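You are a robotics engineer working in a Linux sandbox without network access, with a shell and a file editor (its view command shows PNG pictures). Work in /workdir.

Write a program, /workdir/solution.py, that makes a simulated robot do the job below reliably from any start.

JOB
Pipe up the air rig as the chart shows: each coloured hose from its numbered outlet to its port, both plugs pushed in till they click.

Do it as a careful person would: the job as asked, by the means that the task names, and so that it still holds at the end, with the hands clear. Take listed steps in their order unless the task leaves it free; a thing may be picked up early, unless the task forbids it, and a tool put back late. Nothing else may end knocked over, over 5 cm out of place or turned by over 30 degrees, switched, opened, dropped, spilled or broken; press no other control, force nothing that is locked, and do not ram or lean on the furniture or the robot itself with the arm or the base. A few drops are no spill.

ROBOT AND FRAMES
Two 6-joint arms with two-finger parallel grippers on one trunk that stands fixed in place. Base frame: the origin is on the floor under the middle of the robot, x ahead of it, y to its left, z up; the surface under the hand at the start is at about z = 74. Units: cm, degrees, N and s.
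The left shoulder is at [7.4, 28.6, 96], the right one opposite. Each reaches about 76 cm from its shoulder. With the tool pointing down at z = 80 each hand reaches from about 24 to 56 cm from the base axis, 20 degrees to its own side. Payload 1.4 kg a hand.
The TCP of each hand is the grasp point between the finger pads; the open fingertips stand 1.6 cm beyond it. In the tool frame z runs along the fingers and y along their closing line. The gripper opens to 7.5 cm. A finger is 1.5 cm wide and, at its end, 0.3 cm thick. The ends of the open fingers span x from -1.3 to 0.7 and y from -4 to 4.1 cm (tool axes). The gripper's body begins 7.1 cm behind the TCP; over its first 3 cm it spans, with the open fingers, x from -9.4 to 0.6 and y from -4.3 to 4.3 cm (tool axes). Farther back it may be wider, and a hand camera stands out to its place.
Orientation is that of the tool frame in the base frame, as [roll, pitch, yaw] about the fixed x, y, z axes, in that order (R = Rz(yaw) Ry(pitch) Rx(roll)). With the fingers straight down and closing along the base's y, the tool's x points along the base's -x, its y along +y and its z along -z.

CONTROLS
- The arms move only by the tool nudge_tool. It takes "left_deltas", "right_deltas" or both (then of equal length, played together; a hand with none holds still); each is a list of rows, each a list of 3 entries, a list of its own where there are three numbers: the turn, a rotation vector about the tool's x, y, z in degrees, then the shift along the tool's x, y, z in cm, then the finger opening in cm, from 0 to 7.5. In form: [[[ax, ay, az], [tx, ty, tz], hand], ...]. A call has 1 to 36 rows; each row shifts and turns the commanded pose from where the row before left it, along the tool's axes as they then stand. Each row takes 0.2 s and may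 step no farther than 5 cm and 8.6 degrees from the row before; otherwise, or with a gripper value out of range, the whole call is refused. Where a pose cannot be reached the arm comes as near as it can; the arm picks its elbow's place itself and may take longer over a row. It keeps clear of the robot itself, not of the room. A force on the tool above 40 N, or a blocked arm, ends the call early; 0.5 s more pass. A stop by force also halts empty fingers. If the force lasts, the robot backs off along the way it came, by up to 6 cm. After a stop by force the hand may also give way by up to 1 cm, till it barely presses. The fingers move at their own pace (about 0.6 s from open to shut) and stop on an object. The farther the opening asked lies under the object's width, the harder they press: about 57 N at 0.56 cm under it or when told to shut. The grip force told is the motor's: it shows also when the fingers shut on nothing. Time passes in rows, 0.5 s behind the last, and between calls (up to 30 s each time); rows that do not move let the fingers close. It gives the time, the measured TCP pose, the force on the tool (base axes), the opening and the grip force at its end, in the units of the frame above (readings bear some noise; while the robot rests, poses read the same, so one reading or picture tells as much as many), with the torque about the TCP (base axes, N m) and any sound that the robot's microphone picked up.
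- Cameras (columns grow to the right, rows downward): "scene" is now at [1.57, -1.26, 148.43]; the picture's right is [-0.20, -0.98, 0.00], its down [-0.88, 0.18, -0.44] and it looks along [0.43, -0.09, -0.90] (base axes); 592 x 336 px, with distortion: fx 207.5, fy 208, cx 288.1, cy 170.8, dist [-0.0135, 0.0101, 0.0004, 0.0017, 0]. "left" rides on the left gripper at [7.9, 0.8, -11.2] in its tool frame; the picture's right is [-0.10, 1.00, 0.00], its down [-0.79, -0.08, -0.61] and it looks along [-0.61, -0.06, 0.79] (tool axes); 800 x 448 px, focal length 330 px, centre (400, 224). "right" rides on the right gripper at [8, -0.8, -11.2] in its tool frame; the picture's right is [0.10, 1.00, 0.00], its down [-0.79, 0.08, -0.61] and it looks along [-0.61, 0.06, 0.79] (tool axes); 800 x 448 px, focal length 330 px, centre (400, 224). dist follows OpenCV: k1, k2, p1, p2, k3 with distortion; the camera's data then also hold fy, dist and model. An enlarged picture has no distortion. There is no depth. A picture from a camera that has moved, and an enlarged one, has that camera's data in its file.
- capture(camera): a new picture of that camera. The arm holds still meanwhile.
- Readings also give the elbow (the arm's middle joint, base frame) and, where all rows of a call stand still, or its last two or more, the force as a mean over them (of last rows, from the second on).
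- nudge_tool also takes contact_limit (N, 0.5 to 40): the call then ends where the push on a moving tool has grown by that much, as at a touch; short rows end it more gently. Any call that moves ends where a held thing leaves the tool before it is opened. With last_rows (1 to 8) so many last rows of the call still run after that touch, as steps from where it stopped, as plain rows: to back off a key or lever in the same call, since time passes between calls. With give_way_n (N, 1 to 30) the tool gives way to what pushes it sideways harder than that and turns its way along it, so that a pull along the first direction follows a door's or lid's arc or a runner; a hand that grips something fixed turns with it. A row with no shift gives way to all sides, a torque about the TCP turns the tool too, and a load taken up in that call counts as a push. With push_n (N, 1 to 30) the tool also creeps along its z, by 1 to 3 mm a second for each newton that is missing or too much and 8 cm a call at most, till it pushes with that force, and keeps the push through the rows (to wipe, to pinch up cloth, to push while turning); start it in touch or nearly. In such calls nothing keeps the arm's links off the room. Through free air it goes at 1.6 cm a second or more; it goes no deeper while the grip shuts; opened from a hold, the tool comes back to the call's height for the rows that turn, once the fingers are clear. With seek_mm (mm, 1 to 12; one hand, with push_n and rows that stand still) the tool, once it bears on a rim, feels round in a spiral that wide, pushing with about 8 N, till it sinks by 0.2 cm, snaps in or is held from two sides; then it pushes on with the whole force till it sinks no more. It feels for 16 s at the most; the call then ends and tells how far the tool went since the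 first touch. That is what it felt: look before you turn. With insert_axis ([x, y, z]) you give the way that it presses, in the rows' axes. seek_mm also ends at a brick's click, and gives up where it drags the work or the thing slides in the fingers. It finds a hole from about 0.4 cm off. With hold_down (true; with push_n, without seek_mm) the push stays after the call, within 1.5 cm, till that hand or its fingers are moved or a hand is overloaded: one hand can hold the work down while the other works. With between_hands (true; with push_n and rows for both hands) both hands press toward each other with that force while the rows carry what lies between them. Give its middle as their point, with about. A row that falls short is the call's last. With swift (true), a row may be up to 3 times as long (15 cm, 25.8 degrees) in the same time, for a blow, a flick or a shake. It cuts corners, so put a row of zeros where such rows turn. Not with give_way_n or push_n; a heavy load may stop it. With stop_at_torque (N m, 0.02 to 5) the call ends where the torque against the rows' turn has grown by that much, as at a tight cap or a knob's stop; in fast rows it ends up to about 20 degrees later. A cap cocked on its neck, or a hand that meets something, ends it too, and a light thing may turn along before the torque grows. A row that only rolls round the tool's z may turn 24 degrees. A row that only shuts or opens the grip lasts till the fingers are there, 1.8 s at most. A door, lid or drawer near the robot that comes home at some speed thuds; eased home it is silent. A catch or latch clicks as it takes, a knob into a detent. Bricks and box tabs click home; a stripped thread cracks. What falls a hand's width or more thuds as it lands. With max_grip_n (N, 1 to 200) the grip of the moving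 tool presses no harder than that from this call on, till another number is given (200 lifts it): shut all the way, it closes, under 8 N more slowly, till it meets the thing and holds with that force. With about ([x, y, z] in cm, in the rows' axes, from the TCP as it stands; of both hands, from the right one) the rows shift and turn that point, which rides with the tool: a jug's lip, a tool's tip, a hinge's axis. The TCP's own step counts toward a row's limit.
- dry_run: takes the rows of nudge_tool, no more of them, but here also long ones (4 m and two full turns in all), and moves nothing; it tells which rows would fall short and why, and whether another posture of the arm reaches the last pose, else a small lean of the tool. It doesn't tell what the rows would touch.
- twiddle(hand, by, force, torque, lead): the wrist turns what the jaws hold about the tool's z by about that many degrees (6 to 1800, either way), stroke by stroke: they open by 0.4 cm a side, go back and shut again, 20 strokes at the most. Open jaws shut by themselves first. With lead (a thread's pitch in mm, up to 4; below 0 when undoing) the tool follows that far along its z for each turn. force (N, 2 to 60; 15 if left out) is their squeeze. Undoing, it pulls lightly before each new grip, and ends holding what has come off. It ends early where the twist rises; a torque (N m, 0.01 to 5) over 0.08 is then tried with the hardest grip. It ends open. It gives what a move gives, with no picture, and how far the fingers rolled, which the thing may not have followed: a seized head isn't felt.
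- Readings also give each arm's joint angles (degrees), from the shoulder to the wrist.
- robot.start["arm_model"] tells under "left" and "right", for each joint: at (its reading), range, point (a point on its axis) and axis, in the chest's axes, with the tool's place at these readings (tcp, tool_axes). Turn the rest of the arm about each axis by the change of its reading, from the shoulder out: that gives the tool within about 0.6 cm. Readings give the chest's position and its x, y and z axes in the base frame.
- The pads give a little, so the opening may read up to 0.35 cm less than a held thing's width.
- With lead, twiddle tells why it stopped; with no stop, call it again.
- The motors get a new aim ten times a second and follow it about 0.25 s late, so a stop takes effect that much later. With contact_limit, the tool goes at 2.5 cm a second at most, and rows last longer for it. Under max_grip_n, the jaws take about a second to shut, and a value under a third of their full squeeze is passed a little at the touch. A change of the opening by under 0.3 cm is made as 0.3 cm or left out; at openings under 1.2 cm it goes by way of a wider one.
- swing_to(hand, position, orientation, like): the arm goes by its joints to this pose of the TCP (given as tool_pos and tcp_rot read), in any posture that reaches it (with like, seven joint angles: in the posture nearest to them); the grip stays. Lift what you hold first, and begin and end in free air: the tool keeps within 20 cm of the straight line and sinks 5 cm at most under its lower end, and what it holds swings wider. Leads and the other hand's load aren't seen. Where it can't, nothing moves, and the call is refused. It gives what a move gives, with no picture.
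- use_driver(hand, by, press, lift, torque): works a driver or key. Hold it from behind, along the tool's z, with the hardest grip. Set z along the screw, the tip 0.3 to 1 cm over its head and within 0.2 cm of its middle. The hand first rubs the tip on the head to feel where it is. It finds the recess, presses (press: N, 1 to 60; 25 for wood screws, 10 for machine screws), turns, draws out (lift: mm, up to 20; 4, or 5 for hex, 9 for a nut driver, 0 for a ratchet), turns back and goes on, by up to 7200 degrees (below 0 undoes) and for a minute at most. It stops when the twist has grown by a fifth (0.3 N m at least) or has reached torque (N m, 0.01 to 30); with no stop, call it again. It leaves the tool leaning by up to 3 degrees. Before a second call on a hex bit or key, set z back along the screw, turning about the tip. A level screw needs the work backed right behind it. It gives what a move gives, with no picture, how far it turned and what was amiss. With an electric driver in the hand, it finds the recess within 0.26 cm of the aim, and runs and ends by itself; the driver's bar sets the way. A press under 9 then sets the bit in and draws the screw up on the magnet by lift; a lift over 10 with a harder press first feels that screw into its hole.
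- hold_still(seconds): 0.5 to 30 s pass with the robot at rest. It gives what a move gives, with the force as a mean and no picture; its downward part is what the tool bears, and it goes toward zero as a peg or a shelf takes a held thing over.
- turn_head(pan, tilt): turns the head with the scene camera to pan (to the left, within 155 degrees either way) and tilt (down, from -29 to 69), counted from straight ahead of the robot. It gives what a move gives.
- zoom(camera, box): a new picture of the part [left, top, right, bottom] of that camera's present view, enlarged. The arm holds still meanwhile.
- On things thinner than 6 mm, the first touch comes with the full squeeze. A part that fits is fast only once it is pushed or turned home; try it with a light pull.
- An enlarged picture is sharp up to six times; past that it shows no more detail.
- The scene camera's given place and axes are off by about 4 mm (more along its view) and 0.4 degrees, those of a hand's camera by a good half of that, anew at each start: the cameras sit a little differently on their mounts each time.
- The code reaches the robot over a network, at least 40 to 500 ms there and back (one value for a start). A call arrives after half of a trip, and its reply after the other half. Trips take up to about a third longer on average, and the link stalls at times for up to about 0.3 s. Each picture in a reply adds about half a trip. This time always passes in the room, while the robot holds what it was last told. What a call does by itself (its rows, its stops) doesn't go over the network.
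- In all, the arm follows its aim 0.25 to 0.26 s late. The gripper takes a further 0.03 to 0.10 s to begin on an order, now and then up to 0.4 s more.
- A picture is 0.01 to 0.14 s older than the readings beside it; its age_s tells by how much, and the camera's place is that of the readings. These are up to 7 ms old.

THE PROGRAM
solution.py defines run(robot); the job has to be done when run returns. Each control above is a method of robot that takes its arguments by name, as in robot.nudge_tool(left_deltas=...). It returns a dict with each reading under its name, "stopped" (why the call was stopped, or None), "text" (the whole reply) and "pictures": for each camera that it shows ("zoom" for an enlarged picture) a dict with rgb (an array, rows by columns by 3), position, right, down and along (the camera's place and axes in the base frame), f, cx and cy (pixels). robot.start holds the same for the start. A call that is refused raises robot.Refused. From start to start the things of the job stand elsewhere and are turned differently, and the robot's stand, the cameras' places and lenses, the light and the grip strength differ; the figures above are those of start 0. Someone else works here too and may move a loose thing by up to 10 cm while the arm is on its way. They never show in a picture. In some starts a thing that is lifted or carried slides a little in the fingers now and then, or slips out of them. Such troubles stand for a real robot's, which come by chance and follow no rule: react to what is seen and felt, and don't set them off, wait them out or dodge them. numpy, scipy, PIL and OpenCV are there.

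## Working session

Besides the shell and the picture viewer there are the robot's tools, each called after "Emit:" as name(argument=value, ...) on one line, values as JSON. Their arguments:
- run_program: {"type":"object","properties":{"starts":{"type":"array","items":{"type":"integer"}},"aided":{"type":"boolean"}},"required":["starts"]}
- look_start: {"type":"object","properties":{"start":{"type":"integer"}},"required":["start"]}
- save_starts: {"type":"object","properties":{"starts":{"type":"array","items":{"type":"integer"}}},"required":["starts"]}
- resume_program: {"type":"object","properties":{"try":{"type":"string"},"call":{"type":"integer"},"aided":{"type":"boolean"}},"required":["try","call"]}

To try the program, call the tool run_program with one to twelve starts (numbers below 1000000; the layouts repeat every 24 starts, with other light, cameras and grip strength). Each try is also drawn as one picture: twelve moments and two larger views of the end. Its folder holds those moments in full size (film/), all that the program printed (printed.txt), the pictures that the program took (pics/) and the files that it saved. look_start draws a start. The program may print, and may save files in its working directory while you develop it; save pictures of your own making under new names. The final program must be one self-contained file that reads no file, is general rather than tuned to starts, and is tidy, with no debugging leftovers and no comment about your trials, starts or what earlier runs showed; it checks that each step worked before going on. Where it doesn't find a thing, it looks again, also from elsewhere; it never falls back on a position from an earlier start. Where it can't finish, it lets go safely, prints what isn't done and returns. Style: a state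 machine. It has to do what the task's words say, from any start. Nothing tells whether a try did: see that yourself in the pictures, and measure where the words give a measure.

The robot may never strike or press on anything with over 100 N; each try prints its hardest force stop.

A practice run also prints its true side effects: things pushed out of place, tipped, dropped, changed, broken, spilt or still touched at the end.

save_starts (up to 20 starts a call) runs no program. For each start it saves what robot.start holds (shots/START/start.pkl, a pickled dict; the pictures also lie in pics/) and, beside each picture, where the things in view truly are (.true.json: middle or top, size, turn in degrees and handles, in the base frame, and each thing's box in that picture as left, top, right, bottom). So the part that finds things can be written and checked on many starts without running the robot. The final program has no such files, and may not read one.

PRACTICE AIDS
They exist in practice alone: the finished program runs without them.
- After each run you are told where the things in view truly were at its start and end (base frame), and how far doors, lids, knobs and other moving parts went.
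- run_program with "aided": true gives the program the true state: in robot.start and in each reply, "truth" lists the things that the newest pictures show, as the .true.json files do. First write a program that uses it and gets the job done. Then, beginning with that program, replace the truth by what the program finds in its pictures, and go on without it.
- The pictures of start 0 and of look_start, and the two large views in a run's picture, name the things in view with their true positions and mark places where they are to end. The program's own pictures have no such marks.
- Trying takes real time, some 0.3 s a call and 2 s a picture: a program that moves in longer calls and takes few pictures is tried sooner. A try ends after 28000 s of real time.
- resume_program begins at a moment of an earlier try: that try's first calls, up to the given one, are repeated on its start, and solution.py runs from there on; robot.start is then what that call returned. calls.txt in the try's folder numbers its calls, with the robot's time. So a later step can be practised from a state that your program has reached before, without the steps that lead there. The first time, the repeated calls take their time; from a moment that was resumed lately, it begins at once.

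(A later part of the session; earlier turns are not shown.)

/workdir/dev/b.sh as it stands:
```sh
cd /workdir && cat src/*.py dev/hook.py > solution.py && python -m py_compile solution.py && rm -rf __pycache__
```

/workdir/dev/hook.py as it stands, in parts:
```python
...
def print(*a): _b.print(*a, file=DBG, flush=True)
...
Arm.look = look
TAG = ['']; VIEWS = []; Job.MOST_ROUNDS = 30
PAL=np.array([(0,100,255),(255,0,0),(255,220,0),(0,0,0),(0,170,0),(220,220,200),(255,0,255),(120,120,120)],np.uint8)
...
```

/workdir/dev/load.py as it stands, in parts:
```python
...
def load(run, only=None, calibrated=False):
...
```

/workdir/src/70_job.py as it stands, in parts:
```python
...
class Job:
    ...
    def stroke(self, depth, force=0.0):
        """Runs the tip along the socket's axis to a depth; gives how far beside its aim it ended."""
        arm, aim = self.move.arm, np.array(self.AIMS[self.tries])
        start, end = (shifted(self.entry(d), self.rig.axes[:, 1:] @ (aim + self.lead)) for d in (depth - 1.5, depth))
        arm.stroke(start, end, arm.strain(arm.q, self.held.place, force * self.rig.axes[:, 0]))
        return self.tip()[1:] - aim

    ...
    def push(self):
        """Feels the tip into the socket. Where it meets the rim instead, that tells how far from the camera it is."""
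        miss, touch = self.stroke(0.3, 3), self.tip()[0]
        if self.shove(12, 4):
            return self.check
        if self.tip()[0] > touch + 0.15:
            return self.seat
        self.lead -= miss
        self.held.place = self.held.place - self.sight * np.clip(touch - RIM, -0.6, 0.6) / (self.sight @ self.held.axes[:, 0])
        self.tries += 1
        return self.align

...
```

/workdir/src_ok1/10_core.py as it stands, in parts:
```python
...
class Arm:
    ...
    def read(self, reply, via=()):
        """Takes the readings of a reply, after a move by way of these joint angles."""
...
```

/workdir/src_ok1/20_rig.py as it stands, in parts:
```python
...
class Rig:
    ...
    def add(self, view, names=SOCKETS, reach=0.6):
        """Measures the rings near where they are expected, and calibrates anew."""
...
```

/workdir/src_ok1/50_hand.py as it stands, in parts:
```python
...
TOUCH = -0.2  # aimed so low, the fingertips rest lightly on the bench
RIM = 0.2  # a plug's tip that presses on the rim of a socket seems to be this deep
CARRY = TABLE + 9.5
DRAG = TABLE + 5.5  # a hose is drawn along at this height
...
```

```bash
cd /workdir; python - <<'E'
def sub(f,a,b):
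    s=open(f).read(); assert s.count(a)==1,(f,a,s.count(a)); open(f,'w').write(s.replace(a,b))
sub('src/50_hand.py',"RIM = 0.2  # a plug's tip that presses on the rim of a socket seems to be this deep\n","DROOP = 0.13  # a held plug's tip is aimed so much above the middle of a socket\n")
sub('src/70_job.py','np.clip(touch - RIM, -0.6, 0.6)','np.clip(touch, -0.6, 0.6)')
sub('src/70_job.py','np.array(self.AIMS[self.tries])','np.add(self.AIMS[self.tries], (0, DROOP))')
sub('dev/hook.py','Job.MOST_ROUNDS = 30','Job.MOST_ROUNDS = 34')
E
sh dev/b.sh
```

```text
(no output)
```

Emit:
run_program(starts=[8,1,3,4,6,7,9,11], aided=true)

```text
start 8: the program ran to its end; ended at 1232 s after 725 calls; force stops 1, the hardest at 40 N; side effects: none; picture: runs/027_start8/film.png
truly, at the start (base frame, cm): blue air hose middle [38.9, 3.7, 74.3]; blue hose plug middle [50.6, 6.4, 74.6], turned -94.0 degrees; blue hose plug middle [50.0, -0.8, 74.6], turned -94.0 degrees; red air hose middle [25.9, -4.3, 74.3]; red hose plug middle [35.9, 3.3, 74.7], turned -67.0 degrees; red hose plug middle [37.6, -5.2, 74.6], turned -75.0 degrees; yellow air hose middle [54.4, 32.3, 74.3]; yellow hose plug middle [64.5, 41.4, 74.6], turned -64.0 degrees; yellow hose plug middle [67.7, 34.9, 74.6], turned -64.0 degrees; black air hose middle [39.7, 13.8, 74.3]; black hose plug middle [47.1, 23.1, 74.6], turned -56.0 degrees; black hose plug middle [51.2, 17.2, 74.6], turned -56.0 degrees; green air hose middle [33.4, -27.8, 74.3]; green hose plug middle [47.0, -26.6, 74.6], turned -100.0 degrees; green hose plug middle [45.8, -33.7, 74.6], turned -100.0 degrees
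truly, at the end (base frame, cm): blue air hose middle [49.5, 21.6, 76.8]; blue hose plug middle [52.4, 13.2, 77.6], turned -91.0 degrees; blue hose plug middle [52.4, 18.8, 77.6], turned -90.0 degrees; red air hose middle [44.6, 11.0, 76.9]; red hose plug middle [52.4, 23.7, 77.6], turned -87.0 degrees; red hose plug middle [52.4, 9.4, 77.6], turned -89.0 degrees; yellow air hose middle [43.3, -1.4, 76.3]; yellow hose plug middle [52.4, 5.6, 77.6], turned -90.0 degrees; yellow hose plug middle [52.4, -14.7, 77.6], turned -92.0 degrees; black air hose middle [42.3, -3.3, 75.8]; black hose plug middle [52.4, -8.2, 77.5], turned -91.0 degrees; black hose plug middle [52.4, 1.8, 77.6], turned -89.0 degrees; green air hose middle [41.5, -10.9, 76.2]; green hose plug middle [52.4, -19.8, 77.6], turned -91.0 degrees; green hose plug middle [52.4, -2.0, 77.6], turned -90.0 degrees
calls 725 t 1232.2 cpu 35.5 ll+++W.W.W.W...WPl++RRWh+.+++ 9

start 1: the program ran to its end; ended at 1357 s after 774 calls; force stops 0; side effects: none; picture: runs/027_start1/film.png
truly, at the start (base frame, cm): blue air hose middle [31.2, 6.1, 74.5]; blue hose plug middle [42.7, 3.8, 74.6], turned -117.0 degrees; blue hose plug middle [40.2, -1.4, 74.6], turned -114.0 degrees; red air hose middle [31.2, -6.4, 74.3]; red hose plug middle [43.1, -6.1, 74.6], turned -106.0 degrees; red hose plug middle [41.2, -13.0, 74.6], turned -106.0 degrees; yellow air hose middle [41.5, 27.5, 74.3]; yellow hose plug middle [50.8, 37.2, 74.6], turned -56.0 degrees; black air hose middle [28.2, 15.2, 74.3]; black hose plug middle [39.0, 20.4, 74.6], turned -81.0 degrees; black hose plug middle [40.0, 13.8, 74.6], turned -78.0 degrees; green air hose middle [27.8, -31.0, 74.3]; green hose plug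 middle [41.3, -29.1, 74.6], turned -98.0 degrees; green hose plug middle [40.4, -36.3, 74.6], turned -98.0 degrees
truly, at the end (base frame, cm): blue air hose middle [36.9, 17.1, 75.8]; blue hose plug middle [47.4, 13.2, 77.6], turned -91.0 degrees; red air hose middle [38.0, 16.8, 75.9]; red hose plug middle [47.4, 9.4, 77.6], turned -91.0 degrees; red hose plug middle [47.4, 23.7, 77.6], turned -89.0 degrees; yellow air hose middle [38.3, -6.1, 77.6]; yellow hose plug middle [47.3, 5.6, 77.6], turned 90.0 degrees; yellow hose plug middle [47.4, -14.8, 77.6], turned 89.0 degrees; black air hose middle [37.5, -4.5, 76.9]; black hose plug middle [47.4, -8.2, 77.6], turned -91.0 degrees; black hose plug middle [47.4, 1.8, 77.6], turned -89.0 degrees; green air hose middle [36.0, -10.4, 78.2]; green hose plug middle [47.4, -19.8, 77.6], turned -90.0 degrees; green hose plug middle [47.4, -2.0, 77.6], turned -90.0 degrees
calls 774 t 1357.1 cpu 40.3 ll++++++W..W....PlW.WPl+.PlPl+++ 10

start 3: the program ran to its end; ended at 1179 s after 603 calls; force stops 0; side effects: none; picture: runs/027_start3/film.png
truly, at the start (base frame, cm): blue air hose middle [32.0, 6.2, 74.3]; blue hose plug middle [42.6, 11.5, 74.6], turned -81.0 degrees; blue hose plug middle [43.8, 4.3, 74.6], turned -81.0 degrees; red air hose middle [39.1, -4.1, 74.3]; red hose plug middle [51.0, -4.4, 74.6], turned -109.0 degrees; red hose plug middle [48.7, -11.2, 74.6], turned -109.0 degrees; yellow air hose middle [46.7, 40.6, 74.3]; yellow hose plug middle [60.1, 43.1, 74.6], turned -95.0 degrees; yellow hose plug middle [59.5, 35.9, 74.6], turned -95.0 degrees; black air hose middle [38.4, 30.5, 74.3]; black hose plug middle [50.4, 30.3, 74.6], turned -108.0 degrees; black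 hose plug middle [48.1, 23.4, 74.6], turned -108.0 degrees; green air hose middle [41.7, -25.8, 74.3]; green hose plug middle [51.2, -16.0, 74.6], turned -59.0 degrees; green hose plug middle [54.9, -22.2, 74.6], turned -60.0 degrees
truly, at the end (base frame, cm): blue air hose middle [41.7, 21.3, 76.0]; blue hose plug middle [52.4, 18.2, 77.6], turned -90.0 degrees; blue hose plug middle [52.4, 23.8, 77.6], turned -89.0 degrees; red air hose middle [43.1, 21.4, 76.2]; red hose plug middle [52.4, 14.4, 77.6], turned -91.0 degrees; red hose plug middle [52.4, 28.8, 77.6], turned -89.0 degrees; yellow air hose middle [43.1, -0.5, 76.8]; yellow hose plug middle [52.4, 10.6, 77.6], turned -90.0 degrees; yellow hose plug middle [52.4, -9.8, 77.6], turned -80.0 degrees; black air hose middle [42.5, 0.5, 76.0]; black hose plug middle [52.4, -3.2, 77.6], turned -90.0 degrees; black hose plug middle [52.4, 6.8, 77.6], turned -90.0 degrees; green air hose middle [41.4, -5.9, 76.4]; green hose plug middle [52.4, -14.8, 77.6], turned -90.0 degrees; green hose plug middle [52.4, 3.0, 77.6], turned -90.0 degrees
calls 603 t 1178.8 cpu 33.2 ll++.++++.+h+h++ 10

start 4: the program ran to its end; ended at 1298 s after 642 calls; force stops 0; side effects: none; picture: runs/027_start4/film.png
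truly, at the start (base frame, cm): blue air hose middle [28.0, 3.2, 74.3]; blue hose plug middle [40.1, 6.0, 74.6], turned -90.0 degrees; blue hose plug middle [38.5, 1.0, 74.6], turned -80.0 degrees; red air hose middle [32.8, -7.9, 74.3]; red hose plug middle [44.6, -10.8, 74.6], turned -115.0 degrees; red hose plug middle [40.5, -16.7, 74.6], turned -123.0 degrees; yellow air hose middle [48.9, 43.5, 74.3]; yellow hose plug middle [61.3, 37.9, 74.6], turned -130.0 degrees; yellow hose plug middle [56.7, 32.3, 74.6], turned -130.0 degrees; black air hose middle [32.8, 27.0, 74.3]; black hose plug middle [44.2, 23.5, 74.6], turned -125.0 degrees; black hose plug middle [40.1, 17.6, 74.6], turned -125.0 degrees; green air hose middle [34.2, -18.0, 74.3]; green hose plug middle [47.0, -22.7, 74.6], turned -125.0 degrees; green hose plug middle [42.9, -28.6, 74.6], turned -125.0 degrees
truly, at the end (base frame, cm): blue air hose middle [36.9, 16.9, 75.9]; blue hose plug middle [47.4, 13.2, 77.6], turned -90.0 degrees; blue hose plug middle [47.4, 18.8, 77.6], turned -90.0 degrees; red air hose middle [37.9, 16.6, 76.2]; red hose plug middle [47.4, 9.4, 77.6], turned -91.0 degrees; red hose plug middle [47.4, 23.8, 77.6], turned -90.0 degrees; yellow air hose middle [37.1, -4.6, 76.2]; yellow hose plug middle [47.4, -14.8, 77.6], turned -91.0 degrees; yellow hose plug middle [47.4, 5.6, 77.6], turned -89.0 degrees; black air hose middle [42.0, 1.8, 77.8]; black hose plug middle [47.4, -8.2, 77.6], turned -91.0 degrees; black hose plug middle [47.4, 1.8, 77.6], turned -89.0 degrees; green air hose middle [34.8, -10.7, 75.8]; green hose plug middle [47.2, -2.0, 77.6], turned -90.0 degrees; green hose plug middle [47.4, -19.8, 77.6], turned -90.0 degrees
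calls 642 t 1297.8 cpu 33.8 ll+++++.+h+l..++h.+ 10

start 6: the program ran to its end; ended at 133 s after 63 calls; force stops 0; side effects: none; picture: runs/027_start6/film.png
truly, at the start (base frame, cm): blue air hose middle [34.6, 15.5, 74.3]; blue hose plug middle [46.3, 18.5, 74.6], turned -93.0 degrees; blue hose plug middle [45.6, 11.2, 74.6], turned -91.0 degrees; red air hose middle [35.7, -11.5, 74.3]; red hose plug middle [42.9, -2.0, 74.6], turned -55.0 degrees; red hose plug middle [47.1, -7.9, 74.6], turned -55.0 degrees; yellow air hose middle [48.2, 46.2, 74.3]; yellow hose plug middle [61.0, 41.3, 74.6], turned -126.0 degrees; yellow hose plug middle [56.7, 35.5, 74.6], turned -126.0 degrees; black air hose middle [33.1, 17.5, 74.4]; black hose plug middle [43.6, 21.8, 74.6], turned -84.0 degrees; black hose plug middle [45.1, 16.9, 74.6], turned -79.0 degrees; green air hose middle [44.8, -24.3, 74.3]; green hose plug middle [58.3, -25.9, 74.6], turned -112.0 degrees; green hose plug middle [55.7, -32.6, 74.6], turned -112.0 degrees
truly, at the end (base frame, cm): blue air hose middle [34.6, 15.5, 74.3]; blue hose plug middle [46.3, 18.5, 74.6], turned -93.0 degrees; blue hose plug middle [45.6, 11.2, 74.6], turned -91.0 degrees; red air hose middle [35.7, -11.5, 74.3]; red hose plug middle [42.9, -2.0, 74.6], turned -55.0 degrees; red hose plug middle [47.1, -7.9, 74.6], turned -55.0 degrees; yellow air hose middle [48.2, 46.2, 74.3]; yellow hose plug middle [61.0, 41.3, 74.6], turned -126.0 degrees; yellow hose plug middle [56.7, 35.5, 74.6], turned -126.0 degrees; black air hose middle [33.1, 17.5, 74.4]; black hose plug middle [43.6, 21.8, 74.6], turned -84.0 degrees; black hose plug middle [45.1, 16.9, 74.6], turned -79.0 degrees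; green air hose middle [44.8, -24.3, 74.3]; green hose plug middle [58.3, -25.9, 74.6], turned -112.0 degrees; green hose plug middle [55.7, -32.6, 74.6], turned -112.0 degrees
calls 63 t 133.2 cpu 3.0  0

start 7: the program ran to its end; ended at 1272 s after 670 calls; force stops 0; side effects: none; picture: runs/027_start7/film.png
truly, at the start (base frame, cm): blue air hose middle [32.7, 7.9, 74.3]; blue hose plug middle [42.9, 14.7, 74.6], turned -72.0 degrees; blue hose plug middle [44.2, 7.4, 74.6], turned -73.0 degrees; red air hose middle [34.1, -1.1, 74.3]; red hose plug middle [44.7, 1.3, 74.6], turned -99.0 degrees; red hose plug middle [46.2, -4.4, 74.6], turned -93.0 degrees; yellow air hose middle [38.0, 46.1, 74.3]; yellow hose plug middle [50.9, 50.6, 74.6], turned -86.0 degrees; yellow hose plug middle [51.3, 43.4, 74.6], turned -86.0 degrees; black air hose middle [35.9, 19.6, 74.3]; black hose plug middle [45.3, 27.0, 74.6], turned -69.0 degrees; black hose plug middle [47.9, 20.2, 74.6], turned -69.0 degrees; green air hose middle [53.8, -13.2, 74.4]; green hose plug middle [67.2, -10.6, 74.6], turned -128.0 degrees; green hose plug middle [62.8, -16.3, 74.6], turned -128.0 degrees
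truly, at the end (base frame, cm): blue air hose middle [41.9, 26.9, 75.9]; blue hose plug middle [52.4, 23.2, 77.6], turned -90.0 degrees; blue hose plug middle [52.4, 28.8, 77.6], turned -89.0 degrees; red air hose middle [42.9, 26.5, 76.2]; red hose plug middle [52.4, 19.4, 77.6], turned -90.0 degrees; red hose plug middle [52.4, 33.8, 77.6], turned -90.0 degrees; yellow air hose middle [42.1, 5.2, 76.3]; yellow hose plug middle [52.4, -4.8, 77.6], turned -90.0 degrees; yellow hose plug middle [52.4, 15.6, 77.6], turned -89.0 degrees; black air hose middle [42.3, 6.7, 75.9]; black hose plug middle [52.4, 1.8, 77.6], turned -90.0 degrees; black hose plug middle [52.4, 11.8, 77.6], turned -90.0 degrees; green air hose middle [42.3, 3.0, 76.0]; green hose plug middle [52.4, -9.8, 77.6], turned 91.0 degrees; green hose plug middle [52.4, 8.0, 77.6], turned 90.0 degrees
calls 670 t 1271.8 cpu 36.8 llll.++++++++hh++ 10

start 9: the program ran to its end; ended at 1448 s after 706 calls; force stops 0; side effects: none; picture: runs/027_start9/film.png
truly, at the start (base frame, cm): blue air hose middle [37.8, 1.1, 74.3]; blue hose plug middle [49.6, -0.4, 74.6], turned -115.0 degrees; blue hose plug middle [46.6, -6.9, 74.6], turned -115.0 degrees; red air hose middle [37.9, -21.2, 74.3]; red hose plug middle [47.3, -14.0, 74.6], turned -68.0 degrees; red hose plug middle [49.5, -19.7, 74.6], turned -65.0 degrees; yellow air hose middle [48.9, 23.0, 74.3]; yellow hose plug middle [58.9, 31.2, 74.6], turned -56.0 degrees; black air hose middle [34.3, 16.9, 74.3]; black hose plug middle [46.2, 16.4, 74.6], turned -110.0 degrees; black hose plug middle [43.7, 9.6, 74.6], turned -110.0 degrees; green air hose middle [33.4, -32.7, 74.4]; green hose plug middle [46.0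, -29.9, 74.6], turned 107.0 degrees; green hose plug middle [45.3, -36.8, 74.8], turned 62.0 degrees
truly, at the end (base frame, cm): blue air hose middle [41.8, 11.5, 76.0]; blue hose plug middle [52.4, 8.2, 77.6], turned -90.0 degrees; blue hose plug middle [52.4, 13.8, 77.6], turned -90.0 degrees; red air hose middle [43.1, 11.4, 76.3]; red hose plug middle [52.4, 4.4, 77.6], turned -91.0 degrees; yellow air hose middle [36.9, -5.8, 76.0]; yellow hose plug middle [52.2, 0.6, 77.6], turned -89.0 degrees; yellow hose plug middle [20.9, -7.9, 73.3], turned 163.0 degrees; black air hose middle [42.4, -7.8, 75.9]; black hose plug middle [52.4, -13.2, 77.6], turned -90.0 degrees; black hose plug middle [52.4, -3.2, 77.5], turned -89.0 degrees; green air hose middle [33.4, -32.7, 74.4]; green hose plug middle [46.0, -29.9, 74.6], turned 107.0 degrees; green hose plug middle [45.3, -36.8, 74.8], turned 62.0 degrees
calls 706 t 1447.3 cpu 40.6 ll......Pl.W.++++++..+lhRRhRRRRRRRRRRRRRRRRRRRRRRR 7

start 11: the program ran to its end; ended at 1200 s after 702 calls; force stops 1, the hardest at 40 N; side effects: none; picture: runs/027_start11/film.png
truly, at the start (base frame, cm): blue air hose middle [30.9, 6.9, 74.3]; blue hose plug middle [42.8, 6.0, 74.6], turned -112.0 degrees; blue hose plug middle [40.2, -0.7, 74.6], turned -112.0 degrees; red air hose middle [29.0, -17.8, 74.3]; red hose plug middle [37.5, -9.4, 74.6], turned -63.0 degrees; red hose plug middle [40.8, -15.8, 74.6], turned -63.0 degrees; yellow air hose middle [37.4, 29.4, 74.3]; yellow hose plug middle [46.4, 39.7, 74.6], turned -57.0 degrees; yellow hose plug middle [50.3, 33.6, 74.6], turned -56.0 degrees; black air hose middle [32.9, 19.9, 74.5]; black hose plug middle [44.3, 23.0, 74.7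], turned -91.0 degrees; black hose plug middle [44.3, 16.2, 74.6], turned -92.0 degrees; green air hose middle [53.4, -25.4, 74.4]; green hose plug middle [64.6, -16.7, 74.6], turned -81.0 degrees; green hose plug middle [65.7, -23.8, 74.6], turned -81.0 degrees; air chart middle [71.6, 11.0, 87.3], turned -87.0 degrees
truly, at the end (base frame, cm): blue air hose middle [36.8, 16.7, 75.9]; blue hose plug middle [47.4, 13.2, 77.6], turned -90.0 degrees; blue hose plug middle [47.4, 18.8, 77.6], turned -90.0 degrees; red air hose middle [38.0, 16.5, 76.3]; red hose plug middle [47.4, 9.4, 77.6], turned -91.0 degrees; red hose plug middle [47.4, 23.8, 77.6], turned -89.0 degrees; yellow air hose middle [38.6, -5.2, 76.7]; yellow hose plug middle [47.4, 5.6, 77.6], turned -89.0 degrees; yellow hose plug middle [47.4, -14.8, 77.6], turned -91.0 degrees; black air hose middle [37.2, -3.9, 75.8]; black hose plug middle [47.4, -8.2, 77.6], turned -91.0 degrees; black hose plug middle [47.4, 1.8, 77.6], turned -89.0 degrees; green air hose middle [35.2, -12.7, 76.1]; green hose plug middle [47.4, -2.0, 77.6], turned -91.0 degrees; green hose plug middle [47.4, -19.8, 77.6], turned -90.0 degrees
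calls 702 t 1200.0 cpu 36.5 lll++.++++l+......+h+h+ 10
```

```bash
cd /workdir; cut -c1-150 runs/027_start6/dbg.txt; cat > dev/t_depth.py <<'E'
import pickle,sys,numpy as np
for run in sys.argv[1:]:
    d=pickle.load(open(f'/workdir/runs/{run}/log.pkl','rb')); H={}
    for l in d['log']:
        for t in l['truth'] or []:
            if 'plug' in t['name'] and abs(t['centre'][2]-77.6)<0.15 and l['tag'] in('survey','take_plug','take_hose'):
                H.setdefault((t['name'].split()[0],round(t['centre'][1])),{})[l['k']]=round(t['centre'][0]%5,2)
    for k,v in H.items():
        if min(v.values())<2.3: print(run,k,v)
E
python dev/t_depth.py $(cd runs; ls -d 026_* 027_*); grep -v "^  held\|SHOWN" runs/027_start4/dbg.txt | tail -32 | cut -c1-130
```

```text
rig [52.87 10.06 -0.59] 2 [array([ 0.04,  0.08,  0.05, -0.02, -0.17, -0.76]), array([-0.11, -0.02,  0.08, -0.04,  0.26,  0.41])]
The chart cannot be read.
chart 61 {}
Not done: no plug has clicked into LID UP, LID DOWN, 1, 2, 3, 4, 5, CLAMP SHUT, SWING OVER, SWING HOME
027_start4 ('green', -2) {15: 2.2}
027_start9 ('yellow', 1) {10: 2.4, 11: 2.4, 12: 2.4, 15: 2.2, 16: 2.2}
027_start9 ('yellow', 0) {12: 2.2, 13: 2.2, 14: 2.2, 15: 2.2}
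  settled 0.20 [ 0.06 -0.03  0.19]
#11 call 468 t 939 n=3 cpu 0.0 right yellow [ 38.66 -11.54] h-57 t30 o3.0  -> SWING OVER
  settled 0.35 [0.08 0.14 0.31]
    poke 0 [ 0.4  -0.09  0.45] lead [-0.01  0.22]
    F 12 [ 0.71 -0.05  0.59] [-21.9  -5.3   6.3]      -> [ 0.38 -0.14  0.39]
    poke 1 [ 0.21 -0.04 -0.15] lead [ 0.08 -0.1 ]
    F 12 [ 0.51 -0.09  0.12] [-14.   -1.4  -2.6]      -> [ 0.18 -0.17 -0.14]
    poke 2 [ 0.36 -0.1   0.2 ] lead [0.12 0.18]
    F 12 [ 1.16 -0.1   0.37] [-19.   -4.1   0.6]      -> [ 0.91 -0.21  0.17]
    F 21 [ 1.96 -0.16  0.53] [-28.7  -4.8   1.5]  SNAP    -> [ 1.51 -0.3   0.18]
    -> [1.35 0.03 0.13]
The yellow plug has clicked into SWING OVER
#12 call 517 t 1043 n=2 cpu 0.1 right green [ 42.35 -28.36] h-34 t30 o3.0  -> SWING HOME
  settled 0.23 [0.14 0.01 0.19]
    poke 0 [ 0.21 -0.05  0.17] lead [0.07 0.18]
    F 12 [1.   0.05 0.34] [-16.3  -2.    1.9]      -> [ 0.7  -0.04  0.17]
    F 21 [ 1.48 -0.02  0.3 ] [-1.4  1.6  0.4] STOP SNAP    -> [ 1.29 -0.06  0.14]
    -> [1.21 0.03 0.13]
The green plug has clicked into SWING HOME
#13 call 559 t 1128 n=1 cpu 0.2 right green [ 38.43 -16.08] h-38 t15 o2.5 HOSE -> (array([29.27, -6.72]), -43)
  settled 0.20 [0.02 0.1  0.17]
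#14 call 592 t 1191 n=1 cpu 0.0 right green [38.64 -5.76] h9 t30 o1.9  -> 5
  settled 0.55 [0.36 0.29 0.31]
    poke 0 [-0.06 -0.6   0.1 ] lead [-0.05  0.48]
    F 12 [ 0.27 -0.85  0.15] [-11.4  -1.7   4.8]      -> [-0.06 -0.87  0.01]
    poke 1 [0.14 0.06 0.19] lead [0.55 0.51]
    F 12 [0.77 0.05 0.16] [-0.1  0.1  0.9] STOP     -> [0.74 0.06 0.13]
    F 21 [ 1.73 -0.26  0.36] [-28.4  -6.3   0.1]      -> [ 1.33 -0.21  0.14]
    F 23 [ 1.85 -0.29  0.38] [-33.3 -10.4   0.4]  SNAP    -> [ 1.34 -0.21  0.15]
    -> [1.04 0.21 0.07]
The green plug has clicked into 5
All hoses are plugged in.
```

```bash
cd /workdir && wc -l src/*.py dev/hook.py && cat src/10_core.py
```

```text
  341 src/10_core.py
  212 src/20_rig.py
   79 src/25_chart.py
  147 src/30_plug.py
  264 src/40_bench.py
  127 src/50_hand.py
  183 src/60_plan.py
  379 src/70_job.py
  104 dev/hook.py
 1836 total
"""Pipes up the air rig as its chart shows.

Units are cm, degrees and N; places are in the base frame unless said otherwise.
"""
import itertools
from collections import Counter, namedtuple

import cv2
import numpy as np
from scipy.optimize import linear_sum_assignment
from scipy.spatial.transform import Rotation

TABLE = 74.0
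BENCH_TINT = np.array([1.05, 1.02, 0.93])
UP = np.array([0.0, 0.0, 1.0])
SIDES = {"left": 1, "right": -1}


class Trouble(Exception):
    """A step did not work; the state machine decides how to go on."""


# ---------------------------------------------------------------- geometry

def turn(vector):
    """The rotation matrix of a rotation vector in degrees."""
    return cv2.Rodrigues(np.radians(np.asarray(vector, float)))[0]


def turn_vector(matrix):
    return Rotation.from_matrix(matrix).as_rotvec(degrees=True)


def unit(vector):
    return vector / (np.linalg.norm(vector, axis=-1, keepdims=True) + 1e-12)


def wrap(angle):
    return (angle + 180.0) % 360.0 - 180.0


def level(heading):
    """The level unit vector with this heading."""
    return np.array([np.cos(np.radians(heading)), np.sin(np.radians(heading)), 0.0])


def heading_of(vector):
    return np.degrees(np.arctan2(vector[1], vector[0]))


def frame(heading, pitch=0.0):
    """Axes whose x has this heading and rises by this pitch."""
    return turn([0, 0, heading]) @ turn([0, -pitch, 0])


def hand_axes(heading, tilt):
    """Tool axes with the fingers down, leaning forward by tilt, and the camera behind."""
    return frame(heading, tilt) @ np.diag([-1.0, 1.0, -1.0])


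def poses_between(start, end, step, angle):
    """Evenly spaced poses after start, up to and with end."""
    swing = turn_vector(start[1].T @ end[1])
    shift = end[0] - start[0]
    count = max(1, int(np.ceil(max(np.linalg.norm(shift) / step, np.linalg.norm(swing) / angle))))
    return [(start[0] + shift * k / count, start[1] @ turn(swing * k / count)) for k in range(1, count + 1)]


class Chain:
    """The kinematics of one arm."""
    JOINTS = [0, 1, 3, 4, 5, 6]

    def __init__(self, start, side):
        model = start["arm_model"][side]
        chest = np.array(start["chest position"], float)
        self.side = side
        self.at = np.array(model["at"], float)[self.JOINTS]
        self.range = np.array(model["range"], float)[self.JOINTS]
        self.axes = unit(np.array(model["axis"], float)[self.JOINTS])
        self.points = np.array(model["point"], float)[self.JOINTS] + chest
        self.tcp = np.array(model["tcp"], float) + chest
        self.tool = Rotation.from_matrix(np.array(model["tool_axes"], float).T).as_matrix()

    def links(self, q):
        """The tool's place and axes, and every joint's axis and a point on it."""
        rotation, shift = np.eye(3), np.zeros(3)
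        axes, points = np.empty((6, 3)), np.empty((6, 3))
        for j in range(6):
            axes[j], points[j] = rotation @ self.axes[j], rotation @ self.points[j] + shift
            rotation = rotation @ turn(self.axes[j] * (q[j] - self.at[j]))
            shift = points[j] - rotation @ self.points[j]
        return rotation @ self.tcp + shift, rotation @ self.tool, axes, points

    def pose(self, q):
        return self.links(q)[:2]

    def solve(self, pose, seed=None, margin=0.0):
        """The joint angles of a pose, or None where the arm does not reach it."""
        if seed is None:
            swing = -SIDES[self.side] * heading_of(pose[0] - self.points[0])
            seed = [swing, 45, 90, 40, 90, swing]
        q = np.array(seed, float)
        for _ in range(25):
            place, rotation, axes, points = self.links(q)
            error = np.r_[pose[0] - place, 20 * np.radians(turn_vector(pose[1] @ rotation.T))]
            if np.abs(error).max() < 1e-3:
                inside = (q >= self.range[:, 0] + margin) & (q <= self.range[:, 1] - margin)
                return q if inside.all() else None
            jacobian = np.vstack([np.cross(axes, place - points).T, 20 * axes.T])
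            change = np.linalg.solve(jacobian.T @ jacobian + 1e-3 * np.eye(6), jacobian.T @ error)
            q += np.degrees(change) * min(1.0, 0.35 / np.abs(change).max())
        return None


# ---------------------------------------------------------------- arms

class Arm:
    """One arm: its calibration, its last command, and moves that allow for joint friction."""
    STIFFNESS = np.array([80.0, 80.0, 70.0, 10.0, 10.0, 10.0])  # N m per radian
    BACKLASH = np.array([0.16, 0.0, 0.0, 0.0, 0.17, 0.0])  # either way, in the joints that bear no weight

    def __init__(self, robot, side):
        self.robot, self.side = robot, side
        self.chain = Chain(robot.start, side)
        self.offset = np.zeros(6)  # true joint angles less read ones
        self.mount = np.zeros(6)  # true camera turn and shift against the given ones
        self.base = np.zeros(3)  # true place of the whole arm against the given one
        self.q = np.array(robot.start[side + "_joint angles"], float)[Chain.JOINTS]
        self.opening = 7.5
        self.gains = np.ones(3)  # take the colour cast out of its pictures
        self.other = None
        self.adrift = False  # whether a stop has moved the commanded pose
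        self.read(robot.start)
        self.aim = self.read_pose

    def read(self, reply, via=()):
        """Takes the readings of a reply, after a move by way of these joint angles."""
        self.reply = reply
        place, angles = reply[self.side + "_tool_pos"], reply[self.side + "_tcp_rot"]
        self.read_pose = np.array(place, float), Rotation.from_euler("xyz", angles, degrees=True).as_matrix()
        rough = np.array(reply[self.side + "_joint angles"], float)[Chain.JOINTS]
        fine = self.chain.solve(self.read_pose, rough, margin=-5)
        for motors in [*via, rough if fine is None or np.abs(fine - rough).max() > 0.5 else fine]:
            self.q = np.clip(self.q, motors - self.BACKLASH, motors + self.BACKLASH)
        self.width = reply[self.side + "_width"]
        self.force = np.array(reply[self.side + "_wrist_force"], float)

    def links(self, q):
        """The tool's true place and axes, and the joints' axes and places, at these joint readings."""
        place, tool, axes, points = self.chain.links(q + self.offset)
        return place + self.base, tool, axes, points + self.base

    @property
    def pose(self):
        return self.links(self.q)[:2]

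    def reaches(self, pose, elbow=30.0):
        """Whether the arm takes this pose with room to spare in every joint and its elbow bent."""
        q = self.chain.solve((pose[0] - self.base, pose[1]), margin=6.0)
        return q is not None and q[2] > elbow

    def joints_for(self, pose):
        """The joint readings at which the tool truly has this pose."""
        for seed in (self.q + self.offset, None):
            q = self.chain.solve((pose[0] - self.base, pose[1]), seed)
            if q is not None:
                return q - self.offset
        raise Trouble("a pose is out of reach")

    def strain(self, q, point, force):
        """How far the commands must lead the joints for a point of the tool to push with a force."""
        place, tool, axes, points = self.links(q)
        return np.degrees(np.cross(axes, (place + tool @ point - points) / 100) @ force / self.STIFFNESS)

    def anchor(self):
        """After a stop of either arm, which shifts the commands of both, commands the pose where this one stands."""
        if self.adrift:
            self.aim = self.read_pose
            try:
                self.read(self.robot.swing_to(
                    hand=self.side, position=list(self.reply[self.side + "_tool_pos"]),
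                    orientation=list(self.reply[self.side + "_tcp_rot"]), like=list(self.reply[self.side + "_joint angles"])))
            except self.robot.Refused:
                return
            self.adrift = bool(self.reply["stopped"])

    def play(self, commands, opening=None, still=2, via=(), **options):
        """Runs through joint commands; gives the reason of a stop, or None."""
        self.anchor()
        if opening is not None:
            self.opening = opening
        steps, last = [], self.aim
        for q in commands:
            steps += poses_between(last, self.chain.pose(q), 4.9, 8.5)
            last = steps[-1]
        steps += [last] * still
        for first in range(0, len(steps), 36):
            rows = []
            for place, axes in steps[first:first + 36]:
                rows.append([turn_vector(self.aim[1].T @ axes).tolist(),
                             (self.aim[1].T @ (place - self.aim[0])).tolist(), float(self.opening)])
                self.aim = place, axes
            self.read(self.robot.nudge_tool(**{self.side + "_deltas": rows}, **options), via)
            self.adrift = "out of reach" in self.reply["text"]
            if self.reply["stopped"]:
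                self.aim = self.read_pose
                self.adrift = self.other.adrift = True
                return self.reply["stopped"]
        return None

    @property
    def command(self):
        """The joint angles that the motors were last told."""
        q = self.chain.solve(self.aim, self.q, -10)
        return self.q if q is None else q

    def lag(self, q):
        """How far friction and play keep each joint behind a moving command; the shoulder's grows with its load."""
        span = np.linalg.norm((self.chain.pose(q)[0] - self.chain.points[0])[:2])
        return np.array([0.38, 0.027 * span, 0.8, 0.85, 0.7, 0.5]) + self.BACKLASH

    def move(self, *poses, opening=None, step=3.5):
        """Goes through the poses, along straight lines where the joints allow it."""
        path = [self.q]
        for pose in poses:
            first, last, start = path[-1], self.joints_for(pose), self.links(path[-1])[:2]
            count = len(poses_between(start, pose, step, 2 * step))
            for share in np.arange(1, count + 1) / count:
                blend = first + share * (last - first) + self.offset
                place = start[0] + share * (pose[0] - start[0]) - self.base
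                straight = self.chain.solve((place, self.chain.pose(blend)[1]), blend)
                path.append((blend if straight is None else straight) - self.offset)
        commands = [q + 0.85 * self.lag(q) * np.clip((q - before) / 0.2, -1, 1) for before, q in zip(path, path[1:])]
        stopped = self.play(commands, opening, via=path[1:-1])
        if stopped:
            raise Trouble("a move was stopped: " + stopped)

    def settle(self, pose, point=np.zeros(3), within=0.08, tries=5):
        """Creeps on until a point of the tool is where the pose puts it; gives the error left."""
        for attempt in range(tries + 1):
            place, axes = self.pose
            error = np.linalg.norm(place + axes @ point - pose[0] - pose[1] @ point)
            if attempt == tries or (error < within and np.linalg.norm(turn_vector(axes.T @ pose[1])) < 0.8):
                return error
            command, way, lag = self.command, self.joints_for(pose) - self.q, self.lag(self.q)
            lead = np.maximum((command - self.q) * np.sign(way), 0.8 * lag)
            moving = np.abs(way) > [0.04, 0.04, 0.05, 0.1, 0.1, 0.2]
            goal = np.where(moving, self.q + 0.9 * way + np.sign(way) * np.minimum(lead, 2.2 * lag), command)
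            stopped = self.play([(command + goal) / 2, goal], still=3)
            if stopped:
                raise Trouble("a move was stopped: " + stopped)

    def stroke(self, start, end, last_push=0.0):
        """Goes to one pose and from there in a slow run to another. Every joint is kept moving
        all through the run, so that friction leaves the same error each time."""
        goal = self.joints_for(end)
        way = goal - self.joints_for(start)
        sign = np.where(way < 0, -1.0, 1.0)
        way, lead = sign * np.maximum(np.abs(way), 0.6), sign * self.lag(goal)
        run = [goal + lead - share * way for share in np.linspace(1, 0, 7)]
        stopped = self.play([goal - way - lead] * 4 + run + [run[-1] + last_push / 2, run[-1] + last_push], via=[goal - way])
        if stopped:
            raise Trouble("a move was stopped: " + stopped)

    def look(self, box=None):
        """A picture from this hand's camera, enlarged if a box is given."""
        if box is None:
            return View(self, self.robot.capture(camera=self.side)["pictures"][self.side])
        return View(self, self.robot.zoom(camera=self.side, box=[int(round(b)) for b in box])["pictures"]["zoom"])


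class View:
    """A picture from a hand camera, placed by the arm's present calibration."""

    def __init__(self, arm, picture):
        self.arm, self.q, self.opening = arm, arm.q.copy(), arm.width
        self.rgb = np.ascontiguousarray(picture["rgb"], np.uint8)
        self.smooth = self.labels = self.rig_labels = None
        self.f, self.centre = float(picture["f"]), np.array([picture["cx"], picture["cy"]], float) - 0.5
        place, axes = arm.read_pose
        given = Rotation.from_matrix(np.array([picture[k] for k in ("right", "down", "along")], float).T)
        self.given = axes.T @ (np.array(picture["position"], float) - place), axes.T @ given.as_matrix()
        self.slack = np.zeros(6)  # this picture's own share of the joint errors
        self.place_camera()

    def place_camera(self):
        self.tool = self.arm.links(self.q + self.slack)[:2]
        self.position = self.tool[0] + self.tool[1] @ (self.given[0] + self.given[1] @ self.arm.mount[3:])
        self.axes = self.tool[1] @ self.given[1] @ turn(self.arm.mount[:3])

    @property
    def colours(self):
        """The picture from 0 to 1, without its colour cast and with less grain."""
        if self.smooth is None:
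            self.smooth = cv2.GaussianBlur(np.float32(self.rgb * self.arm.gains / 255), (0, 0), 0.6)
        return self.smooth

    def sample(self, pixels, picture=None):
        """The picture's values at a two-dimensional array of pixels."""
        picture = self.colours if picture is None else picture
        return cv2.remap(picture, np.float32(pixels), None, cv2.INTER_LINEAR, borderMode=cv2.BORDER_REPLICATE)

    def balance(self):
        """Sets the camera's gains by the bench top, which fills the near half of this picture."""
        bench = np.median(self.rgb[:170, 100:700].reshape(-1, 3), axis=0)
        self.arm.gains = BENCH_TINT * bench.mean() / bench
        self.smooth = None

    def slopes(self, points):
        """How the pixels of points change with the arm's offsets, mount and base, and with the points."""
        local = (points - self.position) @ self.axes
        by_local = np.zeros((len(points), 2, 3))
        by_local[:, 0, 0] = by_local[:, 1, 1] = self.f / local[:, 2]
        by_local[:, :, 2] = -self.f * local[:, :2] / local[:, 2:] ** 2
        by_point = by_local @ self.axes.T
        _, _, axes, pivots = self.arm.links(self.q)
        axes, pivots = np.vstack([axes, self.axes.T]), np.vstack([pivots, [self.position] * 3])
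        swings = np.cross(axes, points[:, None] - pivots) * np.pi / 180
        shifts = np.broadcast_to(np.vstack([self.axes.T, np.eye(3)]), (len(points), 6, 3))
        return -np.einsum("nij,nkj->nik", by_point, np.hstack([swings, shifts])).reshape(-1, 15), by_point

    def depth(self, points):
        return (points - self.position) @ self.axes[:, 2]

    def project(self, points):
        local = (points - self.position) @ self.axes
        return self.f * local[..., :2] / np.maximum(local[..., 2:], 0.5) + self.centre

    def rays(self, pixels):
        flat = (np.asarray(pixels, float) - self.centre) / self.f
        return np.concatenate([flat, np.ones_like(flat[..., :1])], axis=-1) @ self.axes.T

    def on_level(self, pixels, height):
        """Where the rays of pixels meet a level plane."""
        rays = self.rays(pixels)
        return self.position + rays * (height - self.position[2]) / np.minimum(rays[..., 2:], -1e-3)

    def holds(self, pixels, border=0):
        size = np.array(self.rgb.shape[1::-1])
        return ((pixels >= border) & (pixels <= size - 1 - border)).all(axis=-1)
```

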